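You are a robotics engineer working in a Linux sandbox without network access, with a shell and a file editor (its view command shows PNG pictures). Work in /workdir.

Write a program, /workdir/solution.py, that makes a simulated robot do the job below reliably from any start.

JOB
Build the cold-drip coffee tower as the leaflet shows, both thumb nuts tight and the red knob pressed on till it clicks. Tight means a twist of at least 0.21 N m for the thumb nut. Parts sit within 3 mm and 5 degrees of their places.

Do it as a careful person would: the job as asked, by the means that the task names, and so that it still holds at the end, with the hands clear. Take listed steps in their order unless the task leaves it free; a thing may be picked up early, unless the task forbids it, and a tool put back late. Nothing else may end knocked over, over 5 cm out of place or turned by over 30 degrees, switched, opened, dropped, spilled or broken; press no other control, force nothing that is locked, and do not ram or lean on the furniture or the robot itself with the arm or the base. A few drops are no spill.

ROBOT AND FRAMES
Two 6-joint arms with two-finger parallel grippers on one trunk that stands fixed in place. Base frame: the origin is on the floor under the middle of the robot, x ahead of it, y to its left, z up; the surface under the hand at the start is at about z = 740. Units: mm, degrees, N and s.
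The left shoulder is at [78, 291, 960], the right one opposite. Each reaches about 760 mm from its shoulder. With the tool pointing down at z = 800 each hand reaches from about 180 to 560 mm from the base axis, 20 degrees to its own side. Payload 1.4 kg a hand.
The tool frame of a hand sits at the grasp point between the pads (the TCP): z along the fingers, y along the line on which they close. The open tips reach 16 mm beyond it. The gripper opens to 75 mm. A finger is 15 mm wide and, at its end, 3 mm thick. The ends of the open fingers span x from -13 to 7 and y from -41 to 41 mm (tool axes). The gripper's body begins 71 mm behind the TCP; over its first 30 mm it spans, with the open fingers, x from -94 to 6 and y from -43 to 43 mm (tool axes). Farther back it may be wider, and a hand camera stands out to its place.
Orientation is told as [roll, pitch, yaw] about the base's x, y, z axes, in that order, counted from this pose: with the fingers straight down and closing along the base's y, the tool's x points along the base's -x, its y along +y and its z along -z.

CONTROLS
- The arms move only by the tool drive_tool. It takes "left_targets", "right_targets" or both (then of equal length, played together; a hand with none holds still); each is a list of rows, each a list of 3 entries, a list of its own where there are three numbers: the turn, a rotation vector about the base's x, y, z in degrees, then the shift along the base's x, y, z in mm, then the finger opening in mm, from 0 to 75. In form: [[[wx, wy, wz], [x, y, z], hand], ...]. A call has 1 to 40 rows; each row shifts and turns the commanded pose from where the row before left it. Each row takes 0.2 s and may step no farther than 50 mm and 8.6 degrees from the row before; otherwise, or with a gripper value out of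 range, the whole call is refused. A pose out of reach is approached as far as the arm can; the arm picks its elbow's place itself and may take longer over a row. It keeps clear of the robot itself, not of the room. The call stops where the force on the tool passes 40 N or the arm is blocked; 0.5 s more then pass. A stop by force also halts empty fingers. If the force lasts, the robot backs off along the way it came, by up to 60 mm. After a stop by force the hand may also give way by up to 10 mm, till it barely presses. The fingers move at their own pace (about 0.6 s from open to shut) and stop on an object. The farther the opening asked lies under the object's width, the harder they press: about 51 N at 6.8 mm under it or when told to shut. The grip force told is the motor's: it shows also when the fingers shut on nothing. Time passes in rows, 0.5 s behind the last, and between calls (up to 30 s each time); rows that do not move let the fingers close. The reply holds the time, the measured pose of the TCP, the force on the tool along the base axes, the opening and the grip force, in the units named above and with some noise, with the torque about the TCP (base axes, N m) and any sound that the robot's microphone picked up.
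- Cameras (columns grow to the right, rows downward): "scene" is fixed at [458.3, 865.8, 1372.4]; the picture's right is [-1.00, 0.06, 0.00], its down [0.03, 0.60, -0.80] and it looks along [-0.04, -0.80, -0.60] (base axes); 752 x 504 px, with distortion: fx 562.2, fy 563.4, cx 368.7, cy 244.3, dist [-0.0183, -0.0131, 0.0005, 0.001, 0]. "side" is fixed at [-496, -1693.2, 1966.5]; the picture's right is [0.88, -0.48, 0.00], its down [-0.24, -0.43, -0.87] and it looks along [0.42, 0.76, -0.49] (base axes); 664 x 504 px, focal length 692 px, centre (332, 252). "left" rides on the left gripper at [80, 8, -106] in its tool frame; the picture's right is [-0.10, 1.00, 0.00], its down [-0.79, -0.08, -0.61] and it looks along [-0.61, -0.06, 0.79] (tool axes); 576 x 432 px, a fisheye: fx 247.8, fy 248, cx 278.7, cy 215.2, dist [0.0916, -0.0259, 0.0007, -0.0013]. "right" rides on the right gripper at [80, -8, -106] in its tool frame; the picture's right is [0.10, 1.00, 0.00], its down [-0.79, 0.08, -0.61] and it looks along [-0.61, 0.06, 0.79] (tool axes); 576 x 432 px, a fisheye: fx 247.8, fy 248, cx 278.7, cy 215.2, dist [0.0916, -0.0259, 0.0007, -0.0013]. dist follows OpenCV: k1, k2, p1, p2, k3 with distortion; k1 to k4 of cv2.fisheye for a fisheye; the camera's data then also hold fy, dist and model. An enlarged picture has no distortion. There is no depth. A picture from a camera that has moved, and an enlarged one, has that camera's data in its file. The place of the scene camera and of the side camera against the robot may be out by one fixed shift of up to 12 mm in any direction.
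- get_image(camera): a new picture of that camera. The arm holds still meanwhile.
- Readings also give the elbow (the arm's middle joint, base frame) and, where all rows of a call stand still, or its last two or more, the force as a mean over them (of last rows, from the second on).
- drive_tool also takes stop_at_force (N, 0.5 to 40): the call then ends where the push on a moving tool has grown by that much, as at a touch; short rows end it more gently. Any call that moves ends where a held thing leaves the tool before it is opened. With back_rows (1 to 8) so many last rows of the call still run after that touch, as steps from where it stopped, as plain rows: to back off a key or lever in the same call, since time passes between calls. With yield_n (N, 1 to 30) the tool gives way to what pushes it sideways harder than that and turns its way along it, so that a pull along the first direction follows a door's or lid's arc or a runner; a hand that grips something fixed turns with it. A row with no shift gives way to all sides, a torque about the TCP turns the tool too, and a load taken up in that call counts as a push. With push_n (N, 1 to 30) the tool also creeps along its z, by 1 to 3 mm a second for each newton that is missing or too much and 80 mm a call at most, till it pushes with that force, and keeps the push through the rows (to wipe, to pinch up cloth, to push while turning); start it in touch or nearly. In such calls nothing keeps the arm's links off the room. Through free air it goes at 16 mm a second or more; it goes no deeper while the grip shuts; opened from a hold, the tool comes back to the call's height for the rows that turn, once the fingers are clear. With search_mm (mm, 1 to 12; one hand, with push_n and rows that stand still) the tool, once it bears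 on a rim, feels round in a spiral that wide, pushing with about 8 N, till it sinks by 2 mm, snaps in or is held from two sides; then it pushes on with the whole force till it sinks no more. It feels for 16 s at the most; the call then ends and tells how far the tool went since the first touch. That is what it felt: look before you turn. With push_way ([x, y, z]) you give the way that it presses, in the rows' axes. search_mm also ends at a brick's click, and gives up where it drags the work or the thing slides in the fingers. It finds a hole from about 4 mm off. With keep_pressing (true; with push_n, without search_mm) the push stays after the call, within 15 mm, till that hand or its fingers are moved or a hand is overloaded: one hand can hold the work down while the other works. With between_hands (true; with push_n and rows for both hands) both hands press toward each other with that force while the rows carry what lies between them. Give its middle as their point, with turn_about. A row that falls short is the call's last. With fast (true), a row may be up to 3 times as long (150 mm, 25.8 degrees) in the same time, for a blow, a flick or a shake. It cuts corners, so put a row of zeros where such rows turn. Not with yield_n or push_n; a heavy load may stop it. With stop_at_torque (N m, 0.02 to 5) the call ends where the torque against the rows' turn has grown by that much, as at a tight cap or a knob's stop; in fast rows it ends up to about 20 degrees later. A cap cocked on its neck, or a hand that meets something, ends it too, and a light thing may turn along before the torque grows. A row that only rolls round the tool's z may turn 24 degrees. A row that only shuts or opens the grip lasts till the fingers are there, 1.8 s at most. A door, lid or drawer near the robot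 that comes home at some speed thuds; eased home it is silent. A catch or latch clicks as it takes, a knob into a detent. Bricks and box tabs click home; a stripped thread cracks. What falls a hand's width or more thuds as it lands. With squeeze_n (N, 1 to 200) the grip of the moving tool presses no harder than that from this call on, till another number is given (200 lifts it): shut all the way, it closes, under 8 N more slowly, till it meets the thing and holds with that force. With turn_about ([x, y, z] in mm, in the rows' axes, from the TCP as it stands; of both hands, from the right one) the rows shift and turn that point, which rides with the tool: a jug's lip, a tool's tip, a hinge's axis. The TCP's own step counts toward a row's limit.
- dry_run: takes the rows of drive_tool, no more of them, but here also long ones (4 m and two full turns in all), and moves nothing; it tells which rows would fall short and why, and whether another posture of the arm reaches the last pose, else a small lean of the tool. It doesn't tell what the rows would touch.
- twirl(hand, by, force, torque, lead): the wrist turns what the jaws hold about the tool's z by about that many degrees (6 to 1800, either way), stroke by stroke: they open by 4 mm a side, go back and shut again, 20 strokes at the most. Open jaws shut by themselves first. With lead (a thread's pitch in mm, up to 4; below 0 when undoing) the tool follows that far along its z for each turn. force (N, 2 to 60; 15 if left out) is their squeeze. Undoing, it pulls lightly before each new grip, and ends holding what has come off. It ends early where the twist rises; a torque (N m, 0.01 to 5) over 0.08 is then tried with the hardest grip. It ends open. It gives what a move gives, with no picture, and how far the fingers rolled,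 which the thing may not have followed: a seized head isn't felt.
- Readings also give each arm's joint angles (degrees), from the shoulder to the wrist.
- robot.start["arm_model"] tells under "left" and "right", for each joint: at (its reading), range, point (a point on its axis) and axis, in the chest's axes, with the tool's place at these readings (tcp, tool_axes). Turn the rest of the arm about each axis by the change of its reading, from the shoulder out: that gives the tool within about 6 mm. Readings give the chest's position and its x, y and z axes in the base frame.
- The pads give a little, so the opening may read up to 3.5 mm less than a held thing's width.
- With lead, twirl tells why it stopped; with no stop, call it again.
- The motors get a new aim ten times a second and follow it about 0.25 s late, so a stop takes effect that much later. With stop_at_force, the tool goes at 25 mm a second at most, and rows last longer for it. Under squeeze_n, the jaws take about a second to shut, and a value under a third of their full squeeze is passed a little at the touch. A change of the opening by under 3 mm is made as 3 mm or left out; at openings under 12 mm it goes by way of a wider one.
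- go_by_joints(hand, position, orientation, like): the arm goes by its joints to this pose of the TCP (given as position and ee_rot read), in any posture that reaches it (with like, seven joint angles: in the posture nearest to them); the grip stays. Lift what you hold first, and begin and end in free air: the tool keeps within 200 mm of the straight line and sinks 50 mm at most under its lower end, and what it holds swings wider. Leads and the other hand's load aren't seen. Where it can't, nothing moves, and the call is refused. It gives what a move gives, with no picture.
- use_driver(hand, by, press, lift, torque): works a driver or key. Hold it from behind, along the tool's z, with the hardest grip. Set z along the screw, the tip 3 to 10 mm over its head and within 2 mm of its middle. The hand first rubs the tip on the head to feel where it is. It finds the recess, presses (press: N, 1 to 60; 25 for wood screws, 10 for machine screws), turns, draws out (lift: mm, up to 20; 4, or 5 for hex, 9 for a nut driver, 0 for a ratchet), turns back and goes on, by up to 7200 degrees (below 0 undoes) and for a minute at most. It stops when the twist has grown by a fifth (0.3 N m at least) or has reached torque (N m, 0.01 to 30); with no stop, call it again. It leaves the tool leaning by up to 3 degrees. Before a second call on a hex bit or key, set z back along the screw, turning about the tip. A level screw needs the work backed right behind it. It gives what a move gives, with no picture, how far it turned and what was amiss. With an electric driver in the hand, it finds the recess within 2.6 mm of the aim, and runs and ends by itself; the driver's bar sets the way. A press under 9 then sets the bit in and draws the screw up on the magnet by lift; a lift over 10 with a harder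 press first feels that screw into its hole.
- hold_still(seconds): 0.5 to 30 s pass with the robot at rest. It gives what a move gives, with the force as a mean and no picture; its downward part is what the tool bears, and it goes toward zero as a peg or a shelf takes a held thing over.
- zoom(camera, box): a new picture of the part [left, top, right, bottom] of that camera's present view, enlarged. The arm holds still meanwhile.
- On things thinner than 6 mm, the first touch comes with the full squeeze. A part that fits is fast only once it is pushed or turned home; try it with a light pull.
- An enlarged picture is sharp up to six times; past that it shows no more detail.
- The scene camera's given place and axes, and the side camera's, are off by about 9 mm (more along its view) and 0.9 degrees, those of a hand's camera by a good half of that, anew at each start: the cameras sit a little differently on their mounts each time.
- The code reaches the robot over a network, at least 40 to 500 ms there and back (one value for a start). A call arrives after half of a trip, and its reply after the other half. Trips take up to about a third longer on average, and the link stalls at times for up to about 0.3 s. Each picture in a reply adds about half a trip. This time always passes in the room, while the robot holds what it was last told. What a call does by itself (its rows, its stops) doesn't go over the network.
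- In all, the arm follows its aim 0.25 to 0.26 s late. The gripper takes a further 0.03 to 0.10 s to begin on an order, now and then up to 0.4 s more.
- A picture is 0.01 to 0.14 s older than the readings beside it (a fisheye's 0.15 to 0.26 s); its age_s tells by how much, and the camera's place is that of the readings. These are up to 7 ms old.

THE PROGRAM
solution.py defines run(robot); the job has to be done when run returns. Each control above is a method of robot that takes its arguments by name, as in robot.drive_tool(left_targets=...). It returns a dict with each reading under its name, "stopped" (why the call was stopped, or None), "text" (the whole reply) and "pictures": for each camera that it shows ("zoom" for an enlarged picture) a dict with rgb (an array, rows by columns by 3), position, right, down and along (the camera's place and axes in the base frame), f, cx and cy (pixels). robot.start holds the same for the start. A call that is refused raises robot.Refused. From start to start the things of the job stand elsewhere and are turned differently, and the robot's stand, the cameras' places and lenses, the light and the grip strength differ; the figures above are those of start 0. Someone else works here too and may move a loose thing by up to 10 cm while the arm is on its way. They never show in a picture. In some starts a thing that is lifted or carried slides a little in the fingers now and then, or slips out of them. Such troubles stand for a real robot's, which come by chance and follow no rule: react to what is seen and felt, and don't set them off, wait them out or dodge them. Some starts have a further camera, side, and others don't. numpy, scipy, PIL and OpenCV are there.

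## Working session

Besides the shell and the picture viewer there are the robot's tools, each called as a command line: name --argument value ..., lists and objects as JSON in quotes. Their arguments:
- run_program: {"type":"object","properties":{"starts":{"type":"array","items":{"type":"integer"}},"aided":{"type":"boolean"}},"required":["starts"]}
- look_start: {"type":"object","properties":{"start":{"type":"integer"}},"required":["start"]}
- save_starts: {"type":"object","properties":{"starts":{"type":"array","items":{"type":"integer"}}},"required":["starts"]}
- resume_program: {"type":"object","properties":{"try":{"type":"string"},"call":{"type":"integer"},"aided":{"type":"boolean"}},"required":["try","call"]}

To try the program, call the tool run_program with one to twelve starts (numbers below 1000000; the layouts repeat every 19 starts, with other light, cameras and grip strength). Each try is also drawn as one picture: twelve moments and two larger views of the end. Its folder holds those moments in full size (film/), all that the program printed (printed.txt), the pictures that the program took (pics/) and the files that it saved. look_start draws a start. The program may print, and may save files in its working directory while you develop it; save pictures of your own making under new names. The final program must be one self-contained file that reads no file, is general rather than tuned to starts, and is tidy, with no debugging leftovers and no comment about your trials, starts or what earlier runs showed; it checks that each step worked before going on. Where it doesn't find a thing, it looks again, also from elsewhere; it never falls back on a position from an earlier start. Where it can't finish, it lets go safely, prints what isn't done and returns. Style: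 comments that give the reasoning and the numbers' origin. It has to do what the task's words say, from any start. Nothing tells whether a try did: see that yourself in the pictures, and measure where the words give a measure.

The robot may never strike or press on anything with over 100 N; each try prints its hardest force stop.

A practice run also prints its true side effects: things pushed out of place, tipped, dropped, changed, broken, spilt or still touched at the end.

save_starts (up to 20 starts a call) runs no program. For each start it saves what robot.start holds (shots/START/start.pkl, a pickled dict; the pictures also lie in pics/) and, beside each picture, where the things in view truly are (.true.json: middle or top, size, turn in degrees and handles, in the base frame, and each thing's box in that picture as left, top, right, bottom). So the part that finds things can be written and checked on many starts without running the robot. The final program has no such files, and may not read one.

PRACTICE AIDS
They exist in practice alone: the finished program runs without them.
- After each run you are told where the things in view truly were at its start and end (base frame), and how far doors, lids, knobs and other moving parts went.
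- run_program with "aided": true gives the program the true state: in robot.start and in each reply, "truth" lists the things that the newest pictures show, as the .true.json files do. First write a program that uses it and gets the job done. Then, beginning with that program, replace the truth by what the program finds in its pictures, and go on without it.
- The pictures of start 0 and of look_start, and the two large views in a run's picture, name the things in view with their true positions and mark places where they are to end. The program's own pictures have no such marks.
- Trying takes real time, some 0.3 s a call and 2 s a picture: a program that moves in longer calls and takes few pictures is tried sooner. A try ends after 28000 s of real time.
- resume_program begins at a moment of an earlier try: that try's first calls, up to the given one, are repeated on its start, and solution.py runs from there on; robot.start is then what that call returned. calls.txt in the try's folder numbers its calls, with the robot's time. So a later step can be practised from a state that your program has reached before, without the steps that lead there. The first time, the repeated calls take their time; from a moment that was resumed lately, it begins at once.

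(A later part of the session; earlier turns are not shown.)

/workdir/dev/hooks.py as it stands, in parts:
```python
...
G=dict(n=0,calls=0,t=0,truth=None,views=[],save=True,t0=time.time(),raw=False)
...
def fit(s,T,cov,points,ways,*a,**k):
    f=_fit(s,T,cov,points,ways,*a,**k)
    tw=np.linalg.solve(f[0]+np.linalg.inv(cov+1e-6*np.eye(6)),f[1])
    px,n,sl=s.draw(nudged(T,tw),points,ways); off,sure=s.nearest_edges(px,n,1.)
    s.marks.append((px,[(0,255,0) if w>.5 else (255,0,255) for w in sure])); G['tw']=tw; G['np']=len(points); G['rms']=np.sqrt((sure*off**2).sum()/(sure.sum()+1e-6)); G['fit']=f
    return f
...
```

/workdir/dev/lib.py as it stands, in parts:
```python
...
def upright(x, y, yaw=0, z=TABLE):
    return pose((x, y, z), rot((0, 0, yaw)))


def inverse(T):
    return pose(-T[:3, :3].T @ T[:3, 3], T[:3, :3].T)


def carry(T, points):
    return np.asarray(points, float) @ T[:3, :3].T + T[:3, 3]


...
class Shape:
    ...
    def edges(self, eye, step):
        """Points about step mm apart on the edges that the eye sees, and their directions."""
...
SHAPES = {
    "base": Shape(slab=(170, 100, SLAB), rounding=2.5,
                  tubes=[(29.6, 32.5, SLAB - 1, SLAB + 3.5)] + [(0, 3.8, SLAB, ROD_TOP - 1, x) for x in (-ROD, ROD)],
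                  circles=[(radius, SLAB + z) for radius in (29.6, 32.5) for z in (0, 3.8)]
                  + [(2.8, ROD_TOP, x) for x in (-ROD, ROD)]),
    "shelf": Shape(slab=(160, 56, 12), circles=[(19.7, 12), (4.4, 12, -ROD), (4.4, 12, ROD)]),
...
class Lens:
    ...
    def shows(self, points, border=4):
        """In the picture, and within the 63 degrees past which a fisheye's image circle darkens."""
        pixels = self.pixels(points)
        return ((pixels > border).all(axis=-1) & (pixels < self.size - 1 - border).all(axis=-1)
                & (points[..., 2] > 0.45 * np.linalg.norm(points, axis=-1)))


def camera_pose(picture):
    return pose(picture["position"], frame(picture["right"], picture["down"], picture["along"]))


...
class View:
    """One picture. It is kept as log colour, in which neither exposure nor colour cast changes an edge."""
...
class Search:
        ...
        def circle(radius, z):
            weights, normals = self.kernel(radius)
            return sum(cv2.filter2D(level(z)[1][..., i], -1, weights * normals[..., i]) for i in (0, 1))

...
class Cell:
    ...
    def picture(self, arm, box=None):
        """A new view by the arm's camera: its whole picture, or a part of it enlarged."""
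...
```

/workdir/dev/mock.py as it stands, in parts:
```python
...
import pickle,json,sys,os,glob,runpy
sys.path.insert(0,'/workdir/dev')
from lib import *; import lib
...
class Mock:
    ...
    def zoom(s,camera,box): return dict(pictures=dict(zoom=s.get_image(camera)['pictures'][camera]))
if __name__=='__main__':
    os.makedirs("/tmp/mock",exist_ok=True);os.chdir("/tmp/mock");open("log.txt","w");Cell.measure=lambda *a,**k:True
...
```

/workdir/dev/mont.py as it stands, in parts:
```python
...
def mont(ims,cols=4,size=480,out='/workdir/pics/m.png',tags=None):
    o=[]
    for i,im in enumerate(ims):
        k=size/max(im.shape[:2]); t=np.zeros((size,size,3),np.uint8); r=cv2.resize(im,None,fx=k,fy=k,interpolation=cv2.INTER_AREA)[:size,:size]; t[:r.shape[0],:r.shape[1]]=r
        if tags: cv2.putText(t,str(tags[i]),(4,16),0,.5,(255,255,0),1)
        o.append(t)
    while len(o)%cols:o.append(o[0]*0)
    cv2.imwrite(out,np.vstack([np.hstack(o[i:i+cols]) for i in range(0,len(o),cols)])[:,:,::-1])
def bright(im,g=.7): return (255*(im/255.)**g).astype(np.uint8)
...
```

View /workdir/pics/m.png

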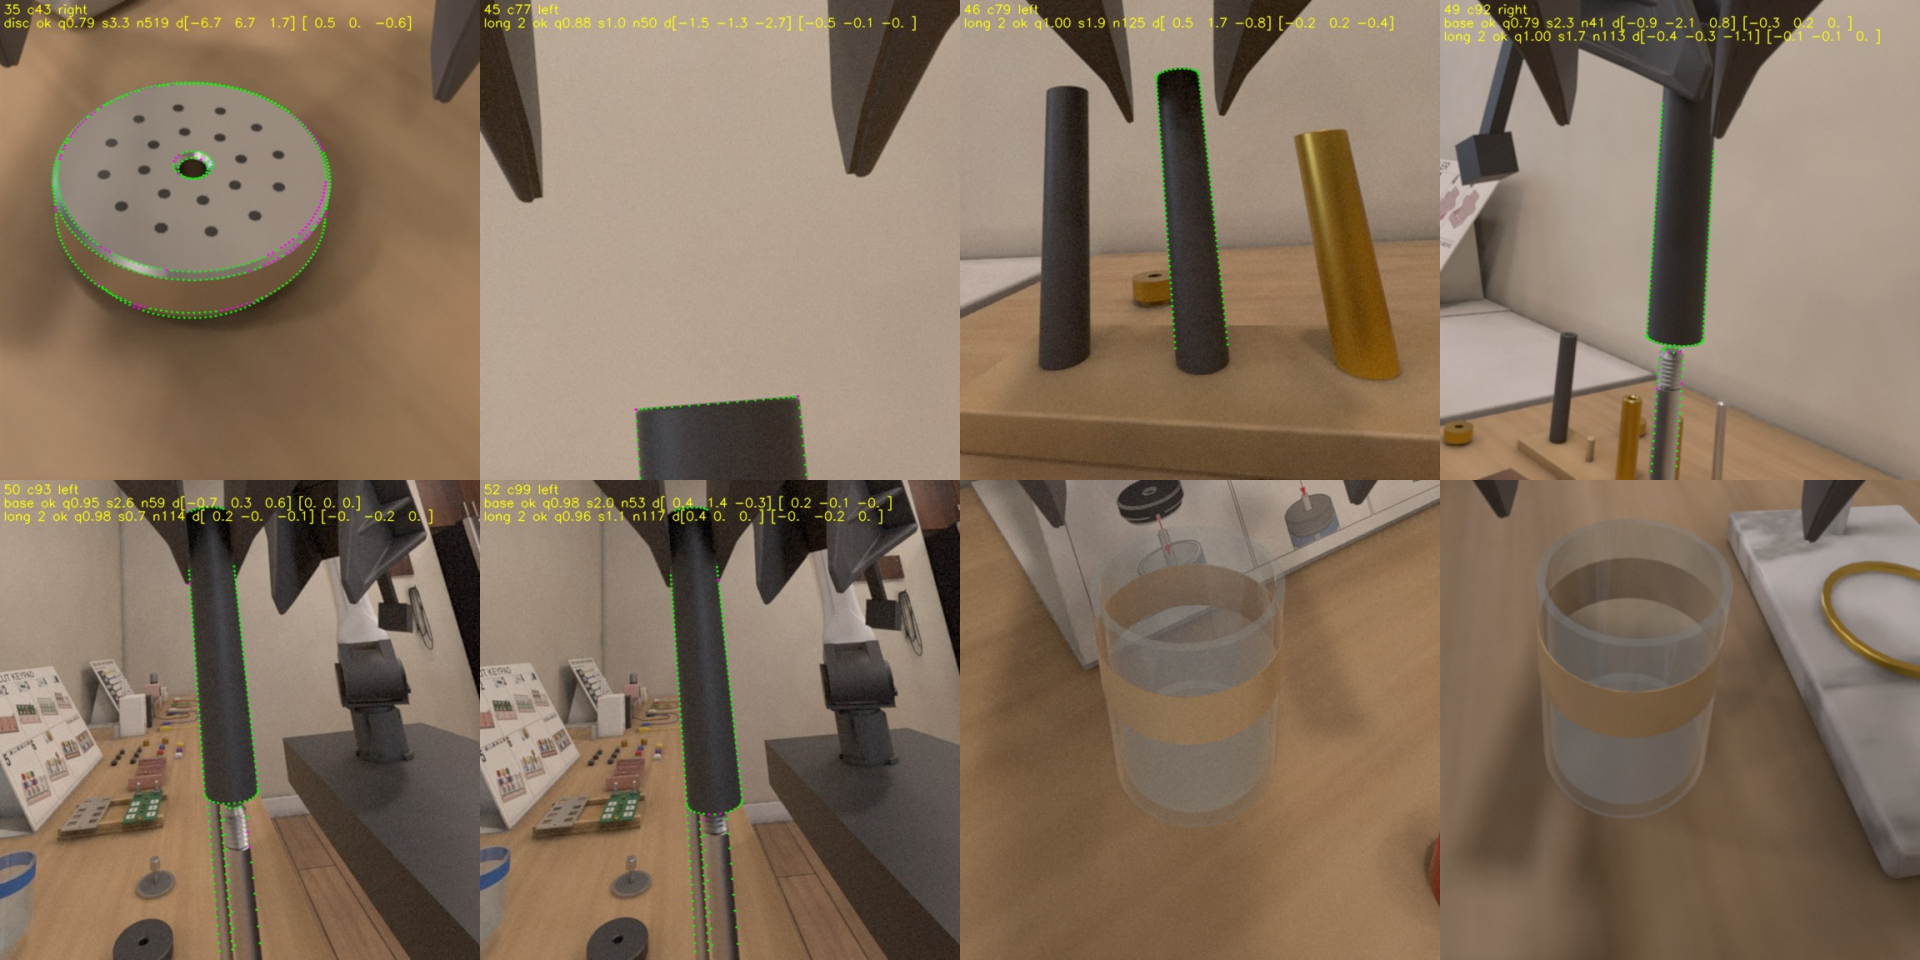

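```bash
cd /workdir; cat > dev/f1.py <<'E'
import sys; sys.path.insert(0,'/workdir/dev')
from hooks import *; from mont import *; import glob
G['save']=False
def load(png):
    d=json.load(open(png[:-4]+'.json')); d['rgb']=cv2.imread(png)[:,:,::-1].copy(); return d
def tryfit(d,shape,P,sig=8,**kw):
    v=View(None,d,{}); T=inverse(camera_pose(d))@P; eye=inverse(T)[:3,3]
    pts,ways=shape.edges(eye,np.clip(5*np.linalg.norm(eye)/v.lens.focal[0],1,4)); k=v.lens.shows(carry(T,pts))
    f=v.fit(T,np.diag([sig,sig,3,1,1,1])**2,pts[k],ways[k],**kw); return v,f
def drawn(v):
    im=bright(v.picture['rgb'])
    for px,col in v.marks:
        for u,c in zip(px,col): cv2.circle(im,(int(u[0]*8),int(u[1]*8)),6,c,-1,cv2.LINE_AA,3)
    return im[::-1,::-1].copy()
if __name__=='__main__':
    ims=[]
    for r,xy in (('015_start10',(549,39)),('015_start0',(263,16))):
        d=load(sorted(glob.glob(f'runs/{r}/pics/*zoom.png'))[-1]); print(d['f'],d['rgb'].shape)
        for faint in (0.035,0.02,0.012,0.008):
            View.FAINT=faint
            v,f=tryfit(d,SHAPES['carafe'],upright(*xy)); tw=G['tw'].copy()
            q=[tryfit(d,SHAPES['carafe'],upright(xy[0]+a,xy[1]+b),sig=2)[1][2] for a,b in((0,45),(0,-45),(-40,0),(25,25))]
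            print(faint,round(f[2],2),tw,np.round(q,2)); ims.append(drawn(v))
    mont(ims,cols=4,size=480)
E
python3 dev/f1.py
```

```text
673.4 (576, 576, 3)
0.035 0.55 [ 0.42  9.82 -5.19  3.09  2.72 -0.  ] [0.14 0.2  0.13 0.21]
0.02 0.52 [ 0.67  9.73 -4.71  2.87  2.3  -0.02] [0.22 0.26 0.19 0.27]
0.012 0.48 [ 1.65  9.29 -4.59  2.55  1.6  -0.01] [0.29 0.33 0.34 0.32]
0.008 0.57 [ 1.61  8.87 -5.62  2.19  1.64  0.02] [0.31 0.35 0.39 0.34]
690.1 (576, 576, 3)
0.035 0.66 [14.18  5.38  0.44 -1.33 -2.7   0.03] [0.13 0.13 0.14 0.23]
0.02 0.71 [14.1   5.35  0.54 -1.3  -2.62  0.04] [0.15 0.21 0.2  0.34]
0.012 0.46 [12.9   5.01  1.09 -0.47 -1.72 -0.02] [0.19 0.26 0.25 0.38]
0.008 0.44 [12.42  4.33  1.86  0.44 -1.56 -0.01] [0.26 0.33 0.31 0.41]
```

View /workdir/pics/m.png

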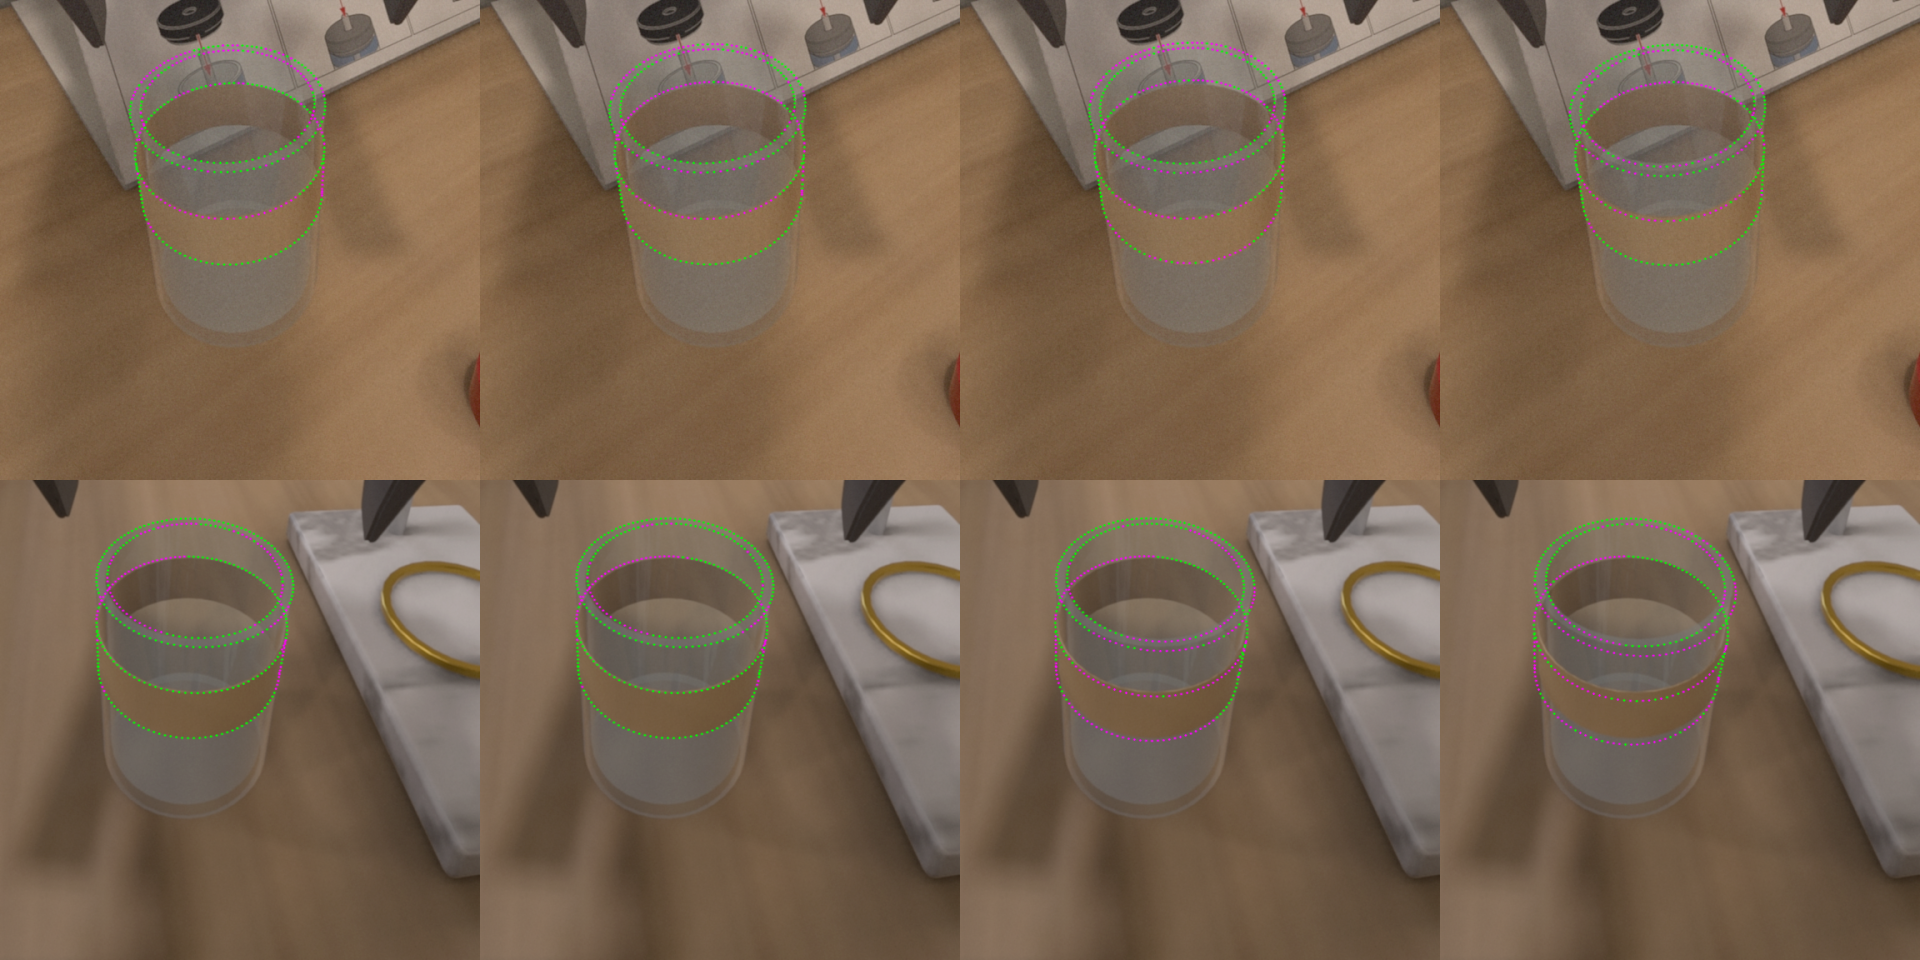

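```bash
cd /workdir; wc -l dev/src/*.py dev/*.py; ls runs | tail -20
```

```text
    18 dev/src/00_head.py
   180 dev/src/10_geometry.py
   164 dev/src/20_shapes.py
   163 dev/src/30_chain.py
   158 dev/src/40_vision.py
   157 dev/src/45_search.py
   126 dev/src/50_arm.py
   241 dev/src/60_room.py
   159 dev/src/65_survey.py
   227 dev/src/70_plan.py
   266 dev/src/75_hands.py
   174 dev/src/80_tower.py
     7 dev/build.py
    18 dev/d1.py
    22 dev/d2.py
    88 dev/dims.py
    16 dev/dims2.py
    19 dev/dims3.py
    20 dev/dims4.py
     5 dev/dims5.py
    53 dev/dims6.py
    11 dev/dims7.py
    24 dev/f1.py
    16 dev/g1.py
   110 dev/hooks.py
    65 dev/k0.py
  2042 dev/lib.py
    29 dev/m1.py
    39 dev/m2.py
    56 dev/m3.py
    46 dev/mock.py
    16 dev/mont.py
    14 dev/o1.py
     8 dev/o2.py
    16 dev/o3.py
    16 dev/p1.py
    19 dev/p2.py
     7 dev/p3.py
    35 dev/p4.py
    25 dev/p5.py
    36 dev/rp.py
     9 dev/sv.py
    17 dev/t1.py
    83 dev/v0.py
  5020 total
012_start13
012_start16
012_start17
012_start3
012_start5
012_start7
013_start0
014_start1
014_start11
014_start12
014_start14
014_start15
014_start18
014_start2
014_start4
014_start6
014_start8
014_start9
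015_start0
015_start10
```

```bash
cd /workdir; cat dev/src/00_head.py dev/src/10_geometry.py dev/src/20_shapes.py
```

```text
"""Build the cold-drip coffee tower in the order of its leaflet."""
import collections
import functools
import itertools

import cv2
import numpy as np
from scipy.sparse.csgraph import dijkstra
from scipy.spatial import ConvexHull
from scipy.spatial.distance import cdist

TABLE = 740.0       # height of the work top, from the task
OPEN = 75.0         # the gripper's widest opening


class Trouble(Exception):
    """A step did not work out."""


# ---------------------------------------------------------------------------
# Geometry. Poses are 4 x 4 matrices; lengths are in mm and angles in degrees.
# ---------------------------------------------------------------------------

def rot(vector):
    return cv2.Rodrigues(np.radians(np.asarray(vector, float)))[0]


def rotvec(R):
    sine = np.array([R[2, 1] - R[1, 2], R[0, 2] - R[2, 0], R[1, 0] - R[0, 1]]) / 2
    size, cosine = np.linalg.norm(sine), (np.trace(R) - 1) / 2
    if size < 1e-4 and cosine < 0:
        return np.degrees(cv2.Rodrigues(np.ascontiguousarray(R))[0].ravel())
    return np.degrees(sine * (np.arctan2(size, cosine) / size if size > 1e-12 else 1))


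def frame(*axes):
    """The rotation nearest to three rounded axes."""
    left, _, right = np.linalg.svd(np.array(axes, float).T)
    return left @ right


def pose(place=(0, 0, 0), R=None):
    T = np.eye(4)
    T[:3, 3] = place
    if R is not None:
        T[:3, :3] = R
    return T


def upright(x, y, yaw=0, z=TABLE):
    return pose((x, y, z), rot((0, 0, yaw)))


def inverse(T):
    return pose(-T[:3, :3].T @ T[:3, 3], T[:3, :3].T)


def carry(T, points):
    return np.asarray(points, float) @ T[:3, :3].T + T[:3, 3]


def nudged(T, twist):
    """T shifted and turned by six numbers given in its own axes."""
    return T @ pose(twist[:3], rot(twist[3:]))


def twist_between(A, B):
    D = inverse(A) @ B
    return np.r_[D[:3, 3], rotvec(D[:3, :3])]


def shifted(T, shift):
    return pose(T[:3, 3] + shift, T[:3, :3])


def raised(T, height):
    return shifted(T, (0, 0, height))


def gap(A, B):
    """Distance and angle between two poses."""
    twist = twist_between(A, B)
    return np.linalg.norm(twist[:3]), np.linalg.norm(twist[3:])


def between(A, B, step, turn):
    """Evenly spaced poses after A up to B, at most step mm and turn degrees apart."""
    count = int(max(1, *np.ceil(np.divide(gap(A, B), (step, turn)))))
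    return [nudged(A, twist_between(A, B) * (i + 1) / count) for i in range(count)]


def unit(vector):
    return np.asarray(vector, float) / np.linalg.norm(vector)


def yaw_of(T):
    return np.degrees(np.arctan2(T[1, 0], T[0, 0]))


def lean_of(T):
    return np.degrees(np.arccos(np.clip(T[2, 2], -1, 1)))


def wrapped(angle, period=360):
    return (angle + period / 2) % period - period / 2


DOWN = np.diag([-1.0, 1.0, -1.0])       # the tool's axes at roll = pitch = yaw = 0


def attitude(heading, tilt):
    """Tool axes with level jaws, the fingers tilted from straight down toward the heading."""
    return rot((0, 0, heading)) @ rot((0, -tilt, 0)) @ DOWN


def rectangle(x0, x1, y0, y1, *heights):
    return [(x, y, z) for z in heights for x, y in ((x0, y0), (x1, y0), (x1, y1), (x0, y1))]


def ring(radius, z, x=0.0, count=12):
    angle = np.arange(count) * 2 * np.pi / count
    return np.c_[x + radius * np.cos(angle), radius * np.sin(angle), np.full(count, float(z))]


def slab_distance(size, T, points):
    """How far points (x, y) lie outside a level rectangle at the pose T."""
    local = np.abs((points - T[:2, 3]) @ T[:2, :2])
    return np.linalg.norm(np.maximum(local - np.divide(size[:2], 2), 0), axis=-1)


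class Hull:
    """A convex solid, kept as its bounding planes."""

    def __init__(self, corners):
        self.hull = ConvexHull(corners)
        self.planes = np.unique(self.hull.equations.round(5), axis=0)

    def skin(self, step):
        """Its corners, and points about step mm apart on the edges of its triangles."""
        corners = self.hull.points
        points = list(corners[self.hull.vertices])
        for i, j in {tuple(sorted(pair)) for face in self.hull.simplices for pair in itertools.combinations(face, 2)}:
            for point in np.linspace(corners[i], corners[j], int(np.linalg.norm(corners[i] - corners[j]) / step) + 2):
                if cdist([point], points).min() > 0.7 * step:
                    points.append(point)
        return np.array(points)

    def distance(self, points):
        """Negative inside; never more than the true distance outside."""
        return (points @ self.planes[:, :3].T + self.planes[:, 3]).max(axis=-1)

    def hides(self, points, eye, swell):
        """Which sight lines from the points to the eye pass through the swollen solid."""
        start = points @ self.planes[:, :3].T + self.planes[:, 3] - swell
        slope = (eye - points) @ self.planes[:, :3].T
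        slope[np.abs(slope) < 1e-9] = 1e-9
        enter = np.where(slope < 0, -start / slope, 0).max(axis=1)
        leave = np.where(slope > 0, -start / slope, 1).min(axis=1)
        return np.maximum(enter, 0) < np.minimum(leave, 1)


class Tube:
    """An upright hollow cylinder on the x axis of its part."""

    def __init__(self, bore, radius, z0, z1, x=0.0):
        self.bore, self.radius, self.z0, self.z1, self.x = bore, radius, z0, z1, x

    def hides(self, points, eye, swell):
        way = eye - points
        way[np.abs(way) < 1e-9] = 1e-9
        ends = (np.array([[self.z0 - swell], [self.z1 + swell]]) - points[:, 2]) / way[:, 2]
        first, last = np.maximum(ends.min(axis=0), 0), np.minimum(ends.max(axis=0), 1)
        start, way = points[:, :2] - (self.x, 0), way[:, :2]
        nearest = np.clip(-(start * way).sum(axis=1) / (way * way).sum(axis=1), first, last)
        reach = [np.linalg.norm(start + t[:, None] * way, axis=1) for t in (nearest, first, last)]
        return ((first < last) & (reach[0] < self.radius + swell)
                & (np.maximum(reach[1], reach[2]) > self.bore - swell))

    def outline(self, eye):
        """The two lines along which the wall turns away from the eye."""
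        across = eye[:2] - (self.x, 0)
        distance = np.linalg.norm(across)
        if self.z1 - self.z0 < 5 or distance < self.radius + 1:
            return []
        angles = np.arctan2(across[1], across[0]) + np.arccos(self.radius / distance) * np.array([1, -1])
        feet = np.c_[self.x + self.radius * np.cos(angles), self.radius * np.sin(angles)]
        return [((*foot, self.z0 + 1), (*foot, self.z1 - 1)) for foot in feet]

    def balls(self):
        """Rows of x, y, z and radius that stand for the solid in clearance checks."""
        if self.radius < 10:
            heights = np.linspace(self.z0 + 2, self.z1 - 2, int((self.z1 - self.z0) / 6) + 2)
            return np.array([(self.x, 0, z, self.radius) for z in heights])
        heights = np.linspace(self.z0, self.z1, int((self.z1 - self.z0) / 10) + 2)
        points = [ring(self.radius, z, self.x, int(self.radius * 0.8)) for z in heights]
        points += [ring(r, self.z1, self.x, int(r * 0.7) + 1) for r in np.arange(self.radius - 9, self.bore, -9)]
        return np.pad(np.vstack(points), ((0, 0), (0, 1)))


# ---------------------------------------------------------------------------
# The things of the job. Sizes were measured in close-up pictures; each part's
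# origin is the middle of its foot.
# ---------------------------------------------------------------------------

class Shape:
    """What a part looks like (circles, lines), what it hides (solids) and the room it takes."""

    def __init__(self, tubes=(), circles=(), lines=(), slab=None, rounding=0, glass=()):
        self.tubes = [Tube(*tube) for tube in tubes]
        self.circles, self.lines, self.solids = list(circles), list(lines), list(self.tubes)
        self.slab, self.rounding = slab, rounding
        balls = [tube.balls() for tube in self.tubes + [Tube(*tube) for tube in glass]]
        if slab:
            x, y, z = np.divide(slab, (2, 2, 1)) - rounding
            self.corners = np.array(rectangle(-x, x, -y, y, rounding, z))
            self.solids.append(Hull(self.corners))
            balls.append([(u, v, slab[2] - 2, 2) for u in np.linspace(2 - slab[0] / 2, slab[0] / 2 - 2, slab[0] // 10)
                          for v in np.linspace(2 - slab[1] / 2, slab[1] / 2 - 2, slab[1] // 10 + 1)])
        self.balls = np.vstack(balls) if balls else np.zeros((0, 4))
        self.height = max([tube[3] for tube in (*tubes, *glass)] + [slab[2] if slab else 0])
        self.radius = max(np.hypot(self.balls[:, 0], self.balls[:, 1]) + self.balls[:, 3], default=0)
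        self.extent = np.hypot(self.radius, self.height / 2) + 2

    def slab_lines(self, eye):
        """A sharp slab shows all its level edges; a rounded one only its outline."""
        for i in range(8 if self.slab else 0):
            a, b = self.corners[i], self.corners[i // 4 * 4 + (i + 1) % 4]
            outward = unit(np.cross(b - a, eye - a))
            sides = (self.corners - a) @ outward
            if not self.rounding or min(sides.max(), -sides.min()) < 1e-6:
                yield np.array([a, b]) - np.sign(sides.sum()) * self.rounding * outward

    def edges(self, eye, step):
        """Points about step mm apart on the edges that the eye sees, and their directions."""
        points, ways = [], []
        for radius, z, *x in self.circles:
            count = int(max(10, 2 * np.pi * radius / step))
            points.append(ring(radius, z, *x, count=count))
            ways.append(np.cross((0, 0, 1), ring(1, 0, count=count)))
        for a, b in [*self.lines, *self.slab_lines(eye), *(line for tube in self.tubes for line in tube.outline(eye))]:
            way = np.subtract(b, a)
            count = int(max(2, np.linalg.norm(way) / step))
            points.append(a + np.outer((np.arange(count) + 0.5) / count, way))
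            ways.append(np.tile(unit(way), (count, 1)))
        points, ways = np.vstack(points), np.vstack(ways)
        seen = ~self.hides(points, eye, -0.15)
        return points[seen], ways[seen]

    def hides(self, points, eye, swell):
        hidden = np.zeros(len(points), bool)
        for solid in self.solids:
            hidden |= solid.hides(points, eye, swell)
        return hidden


def cap(spigot, bore):
    """A 56 mm flange on a 7 mm spigot, with 1 mm chamfers: shower disc, collar and lid."""
    return Shape(tubes=[(bore, 28, 7, 16), (bore + 1, 27, 16, 17), (bore, spigot, 0, 7)],
                 circles=[(28, 7), (28, 16), (27, 17), (bore + 1, 17), (bore, 16), (spigot, 0.7)])


def vessel(neck, shoulder, height, band, rim=()):
    """Clear glass shows faintly; the cameras go by its coloured band, and by a rim that stands well apart."""
    return Shape(tubes=[(28, 28.4, *band)], circles=[(28.4, z) for z in band] + [(r, height) for r in rim],
                 glass=[(neck - 3, neck, 0, shoulder), (25, 28, shoulder, height)])


def spacer(height):
    return Shape(tubes=[(4.5, 9, 0, height)], circles=[(9, 0.3), (9, height - 0.3), (4.9, height - 0.4)])


SLAB, ROD, ROD_TOP = 16, 62, 222    # the base: slab thickness, rods from the middle, their height
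LEAFLET_TOP = (170, 243)            # an A3 sheet leans back this far and stands this high
RACK_SLOTS = {"valve": 100, "short 1": 50, "short 2": 0, "long 1": -50, "long 2": -100}

# Polished rods mirror their surroundings at the very edge, so 8 mm ones look 7.6 mm thick.
SHAPES = {
    "base": Shape(slab=(170, 100, SLAB), rounding=2.5,
                  tubes=[(29.6, 32.5, SLAB - 1, SLAB + 3.5)] + [(0, 3.8, SLAB, ROD_TOP - 1, x) for x in (-ROD, ROD)],
                  circles=[(radius, SLAB + z) for radius in (29.6, 32.5) for z in (0, 3.8)]
                  + [(2.8, ROD_TOP, x) for x in (-ROD, ROD)]),
    "shelf": Shape(slab=(160, 56, 12), circles=[(19.7, 12), (4.4, 12, -ROD), (4.4, 12, ROD)]),
    "long": spacer(100),
    "short": spacer(70),
    "carafe": vessel(28, 5, 74, (40, 58), rim=(25, 28)),
    "cup": vessel(19.2, 26, 66, (54, 64)),
    "reservoir": vessel(14.4, 24, 78, (64, 76)),
    "mesh": Shape(tubes=[(0, 24, 0, 3), (0, 3, 3, 18), (0, 6.5, 18, 27.5)],
                  circles=[(24, 0.2), (24, 3), (20, 3), (6.5, 18), (6, 28)]),
    "disc": cap(24.4, 3),
    "collar": cap(19.2, 15),
    "lid": cap(24.4, 4.6),
    "nut": Shape(tubes=[(4.5, 14, 4, 14), (4.5, 8.6, 0, 4)], circles=[(14, 14), (14, 4), (4.5, 14), (8.6, 0)]),
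    "valve": Shape(tubes=[(0, 3.8, 0, 97)], circles=[(2.8, 98)]),
    "knob": Shape(tubes=[(0, 12, 0, 13), (0, 11, 13, 14)], circles=[(12, 0), (12, 13), (11, 14)]),
    "rack": Shape(slab=(250, 64, 10), tubes=[(5, 11, 10, 35, RACK_SLOTS["valve"])],
                  circles=[(11, 35, RACK_SLOTS["valve"])]),
    "leaflet": Shape(lines=[((0, y, 2), (LEAFLET_TOP[0], y, LEAFLET_TOP[1])) for y in (-210, 210)]),
}

# The leaflet's order, with each part's place on the base: x along the rods' line and the height of its
# foot. Its gates are the things that it has to pass, with the height at which the foot meets each.
Step = collections.namedtuple("Step", "x foot gates")
RODS = [("base", ROD_TOP)]
STEPS = {
    "long 2": Step(ROD, 16, RODS),
    "long 1": Step(-ROD, 16, RODS),
    "carafe": Step(0, 16, [("base", 125), ("base", 20)]),       # at 125 the hand comes between the rods
    "shelf 1": Step(0, 116, RODS),
    "cup": Step(0, 102, [("shelf 1", 128)]),
    "mesh": Step(0, 131, [("cup", 168)]),
    "short 2": Step(ROD, 128, RODS),
    "short 1": Step(-ROD, 128, RODS),
    "disc": Step(0, 161, [("cup", 168)]),
    "shelf 2": Step(0, 198, RODS),
    "collar": Step(0, 203, [("shelf 2", 210)]),
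    "nut 1": Step(ROD, 210, RODS),
    "nut 2": Step(-ROD, 210, RODS),
    "reservoir": Step(0, 196, [("collar", 220)]),
    "valve": Step(0, 200, [("reservoir", 274), ("reservoir", 223)]),
    "lid": Step(0, 267, [("valve", 298), ("reservoir", 274)]),
    "knob": Step(0, 290, [("valve", 298)]),
}

# A finger's outline as its own camera sees it, in tool axes with y counted outward from the pad.
FINGER_OUTLINE = [(-48.5, 2.2, -32), (-36.9, 1.3, -20), (-17.5, 0, 1.4), (-4.8, 0, 15.4),
                  (5.5, 0, 15.4), (5.9, 2.7, 16), (6, 7.6, -11.6), (6.1, 12.6, -24)]


def fingers_shape(opening):
    outlines = [(np.array(FINGER_OUTLINE) + (0, opening / 2, 0)) * (1, side, 1) for side in (1, -1)]
    return Shape(lines=[line for outline in outlines for line in itertools.pairwise(outline)])


# The hand in tool axes, from the task's figures and from pictures by the other hand.
# A finger's rows give z, its back edge's x and its thickness; its front edge is at x = 6.
FINGER = [(16, -5, 3), (0, -19, 6), (-12, -31, 8), (-24, -43, 13), (-35, -57, 19), (-47, -92, 25), (-62, -95, 26)]
HOUSING = [Hull(rectangle(-95, 7, -46, 46, -57, -82)),
           Hull(np.vstack([ring(31, z, -44, 8) for z in (-80, -195)])),     # motors
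           Hull(rectangle(-95, -70, -17, 17, -80, -107))]
CAMERA_MOUNT = [Hull(rectangle(-15, 75, -14, 14, -110, -124)), Hull(rectangle(70, 104, -24, 24, -98, -132))]
FINGER_HULLS = {side: [Hull([corner for z, back, thick in rows
                             for corner in rectangle(back, 6, 0, side * thick, z)])
                       for rows in (FINGER[:3], FINGER[2:5], FINGER[4:])] for side in (1, -1)}


def hand_solids(opening, camera=True):
    """The hand's convex pieces, each with its shift along the tool's y."""
    return ([(hull, side * opening / 2) for side, hulls in FINGER_HULLS.items() for hull in hulls]
            + [(hull, 0) for hull in HOUSING + CAMERA_MOUNT * camera])


@functools.cache
def skin_of(hull):
    return np.pad(hull.skin(14), ((0, 0), (0, 1)))


def hand_balls(opening):
    """Points all over the hand, as balls without size."""
    return np.vstack([skin_of(hull) + (0, y, 0, 0) for hull, y in hand_solids(opening)])
```

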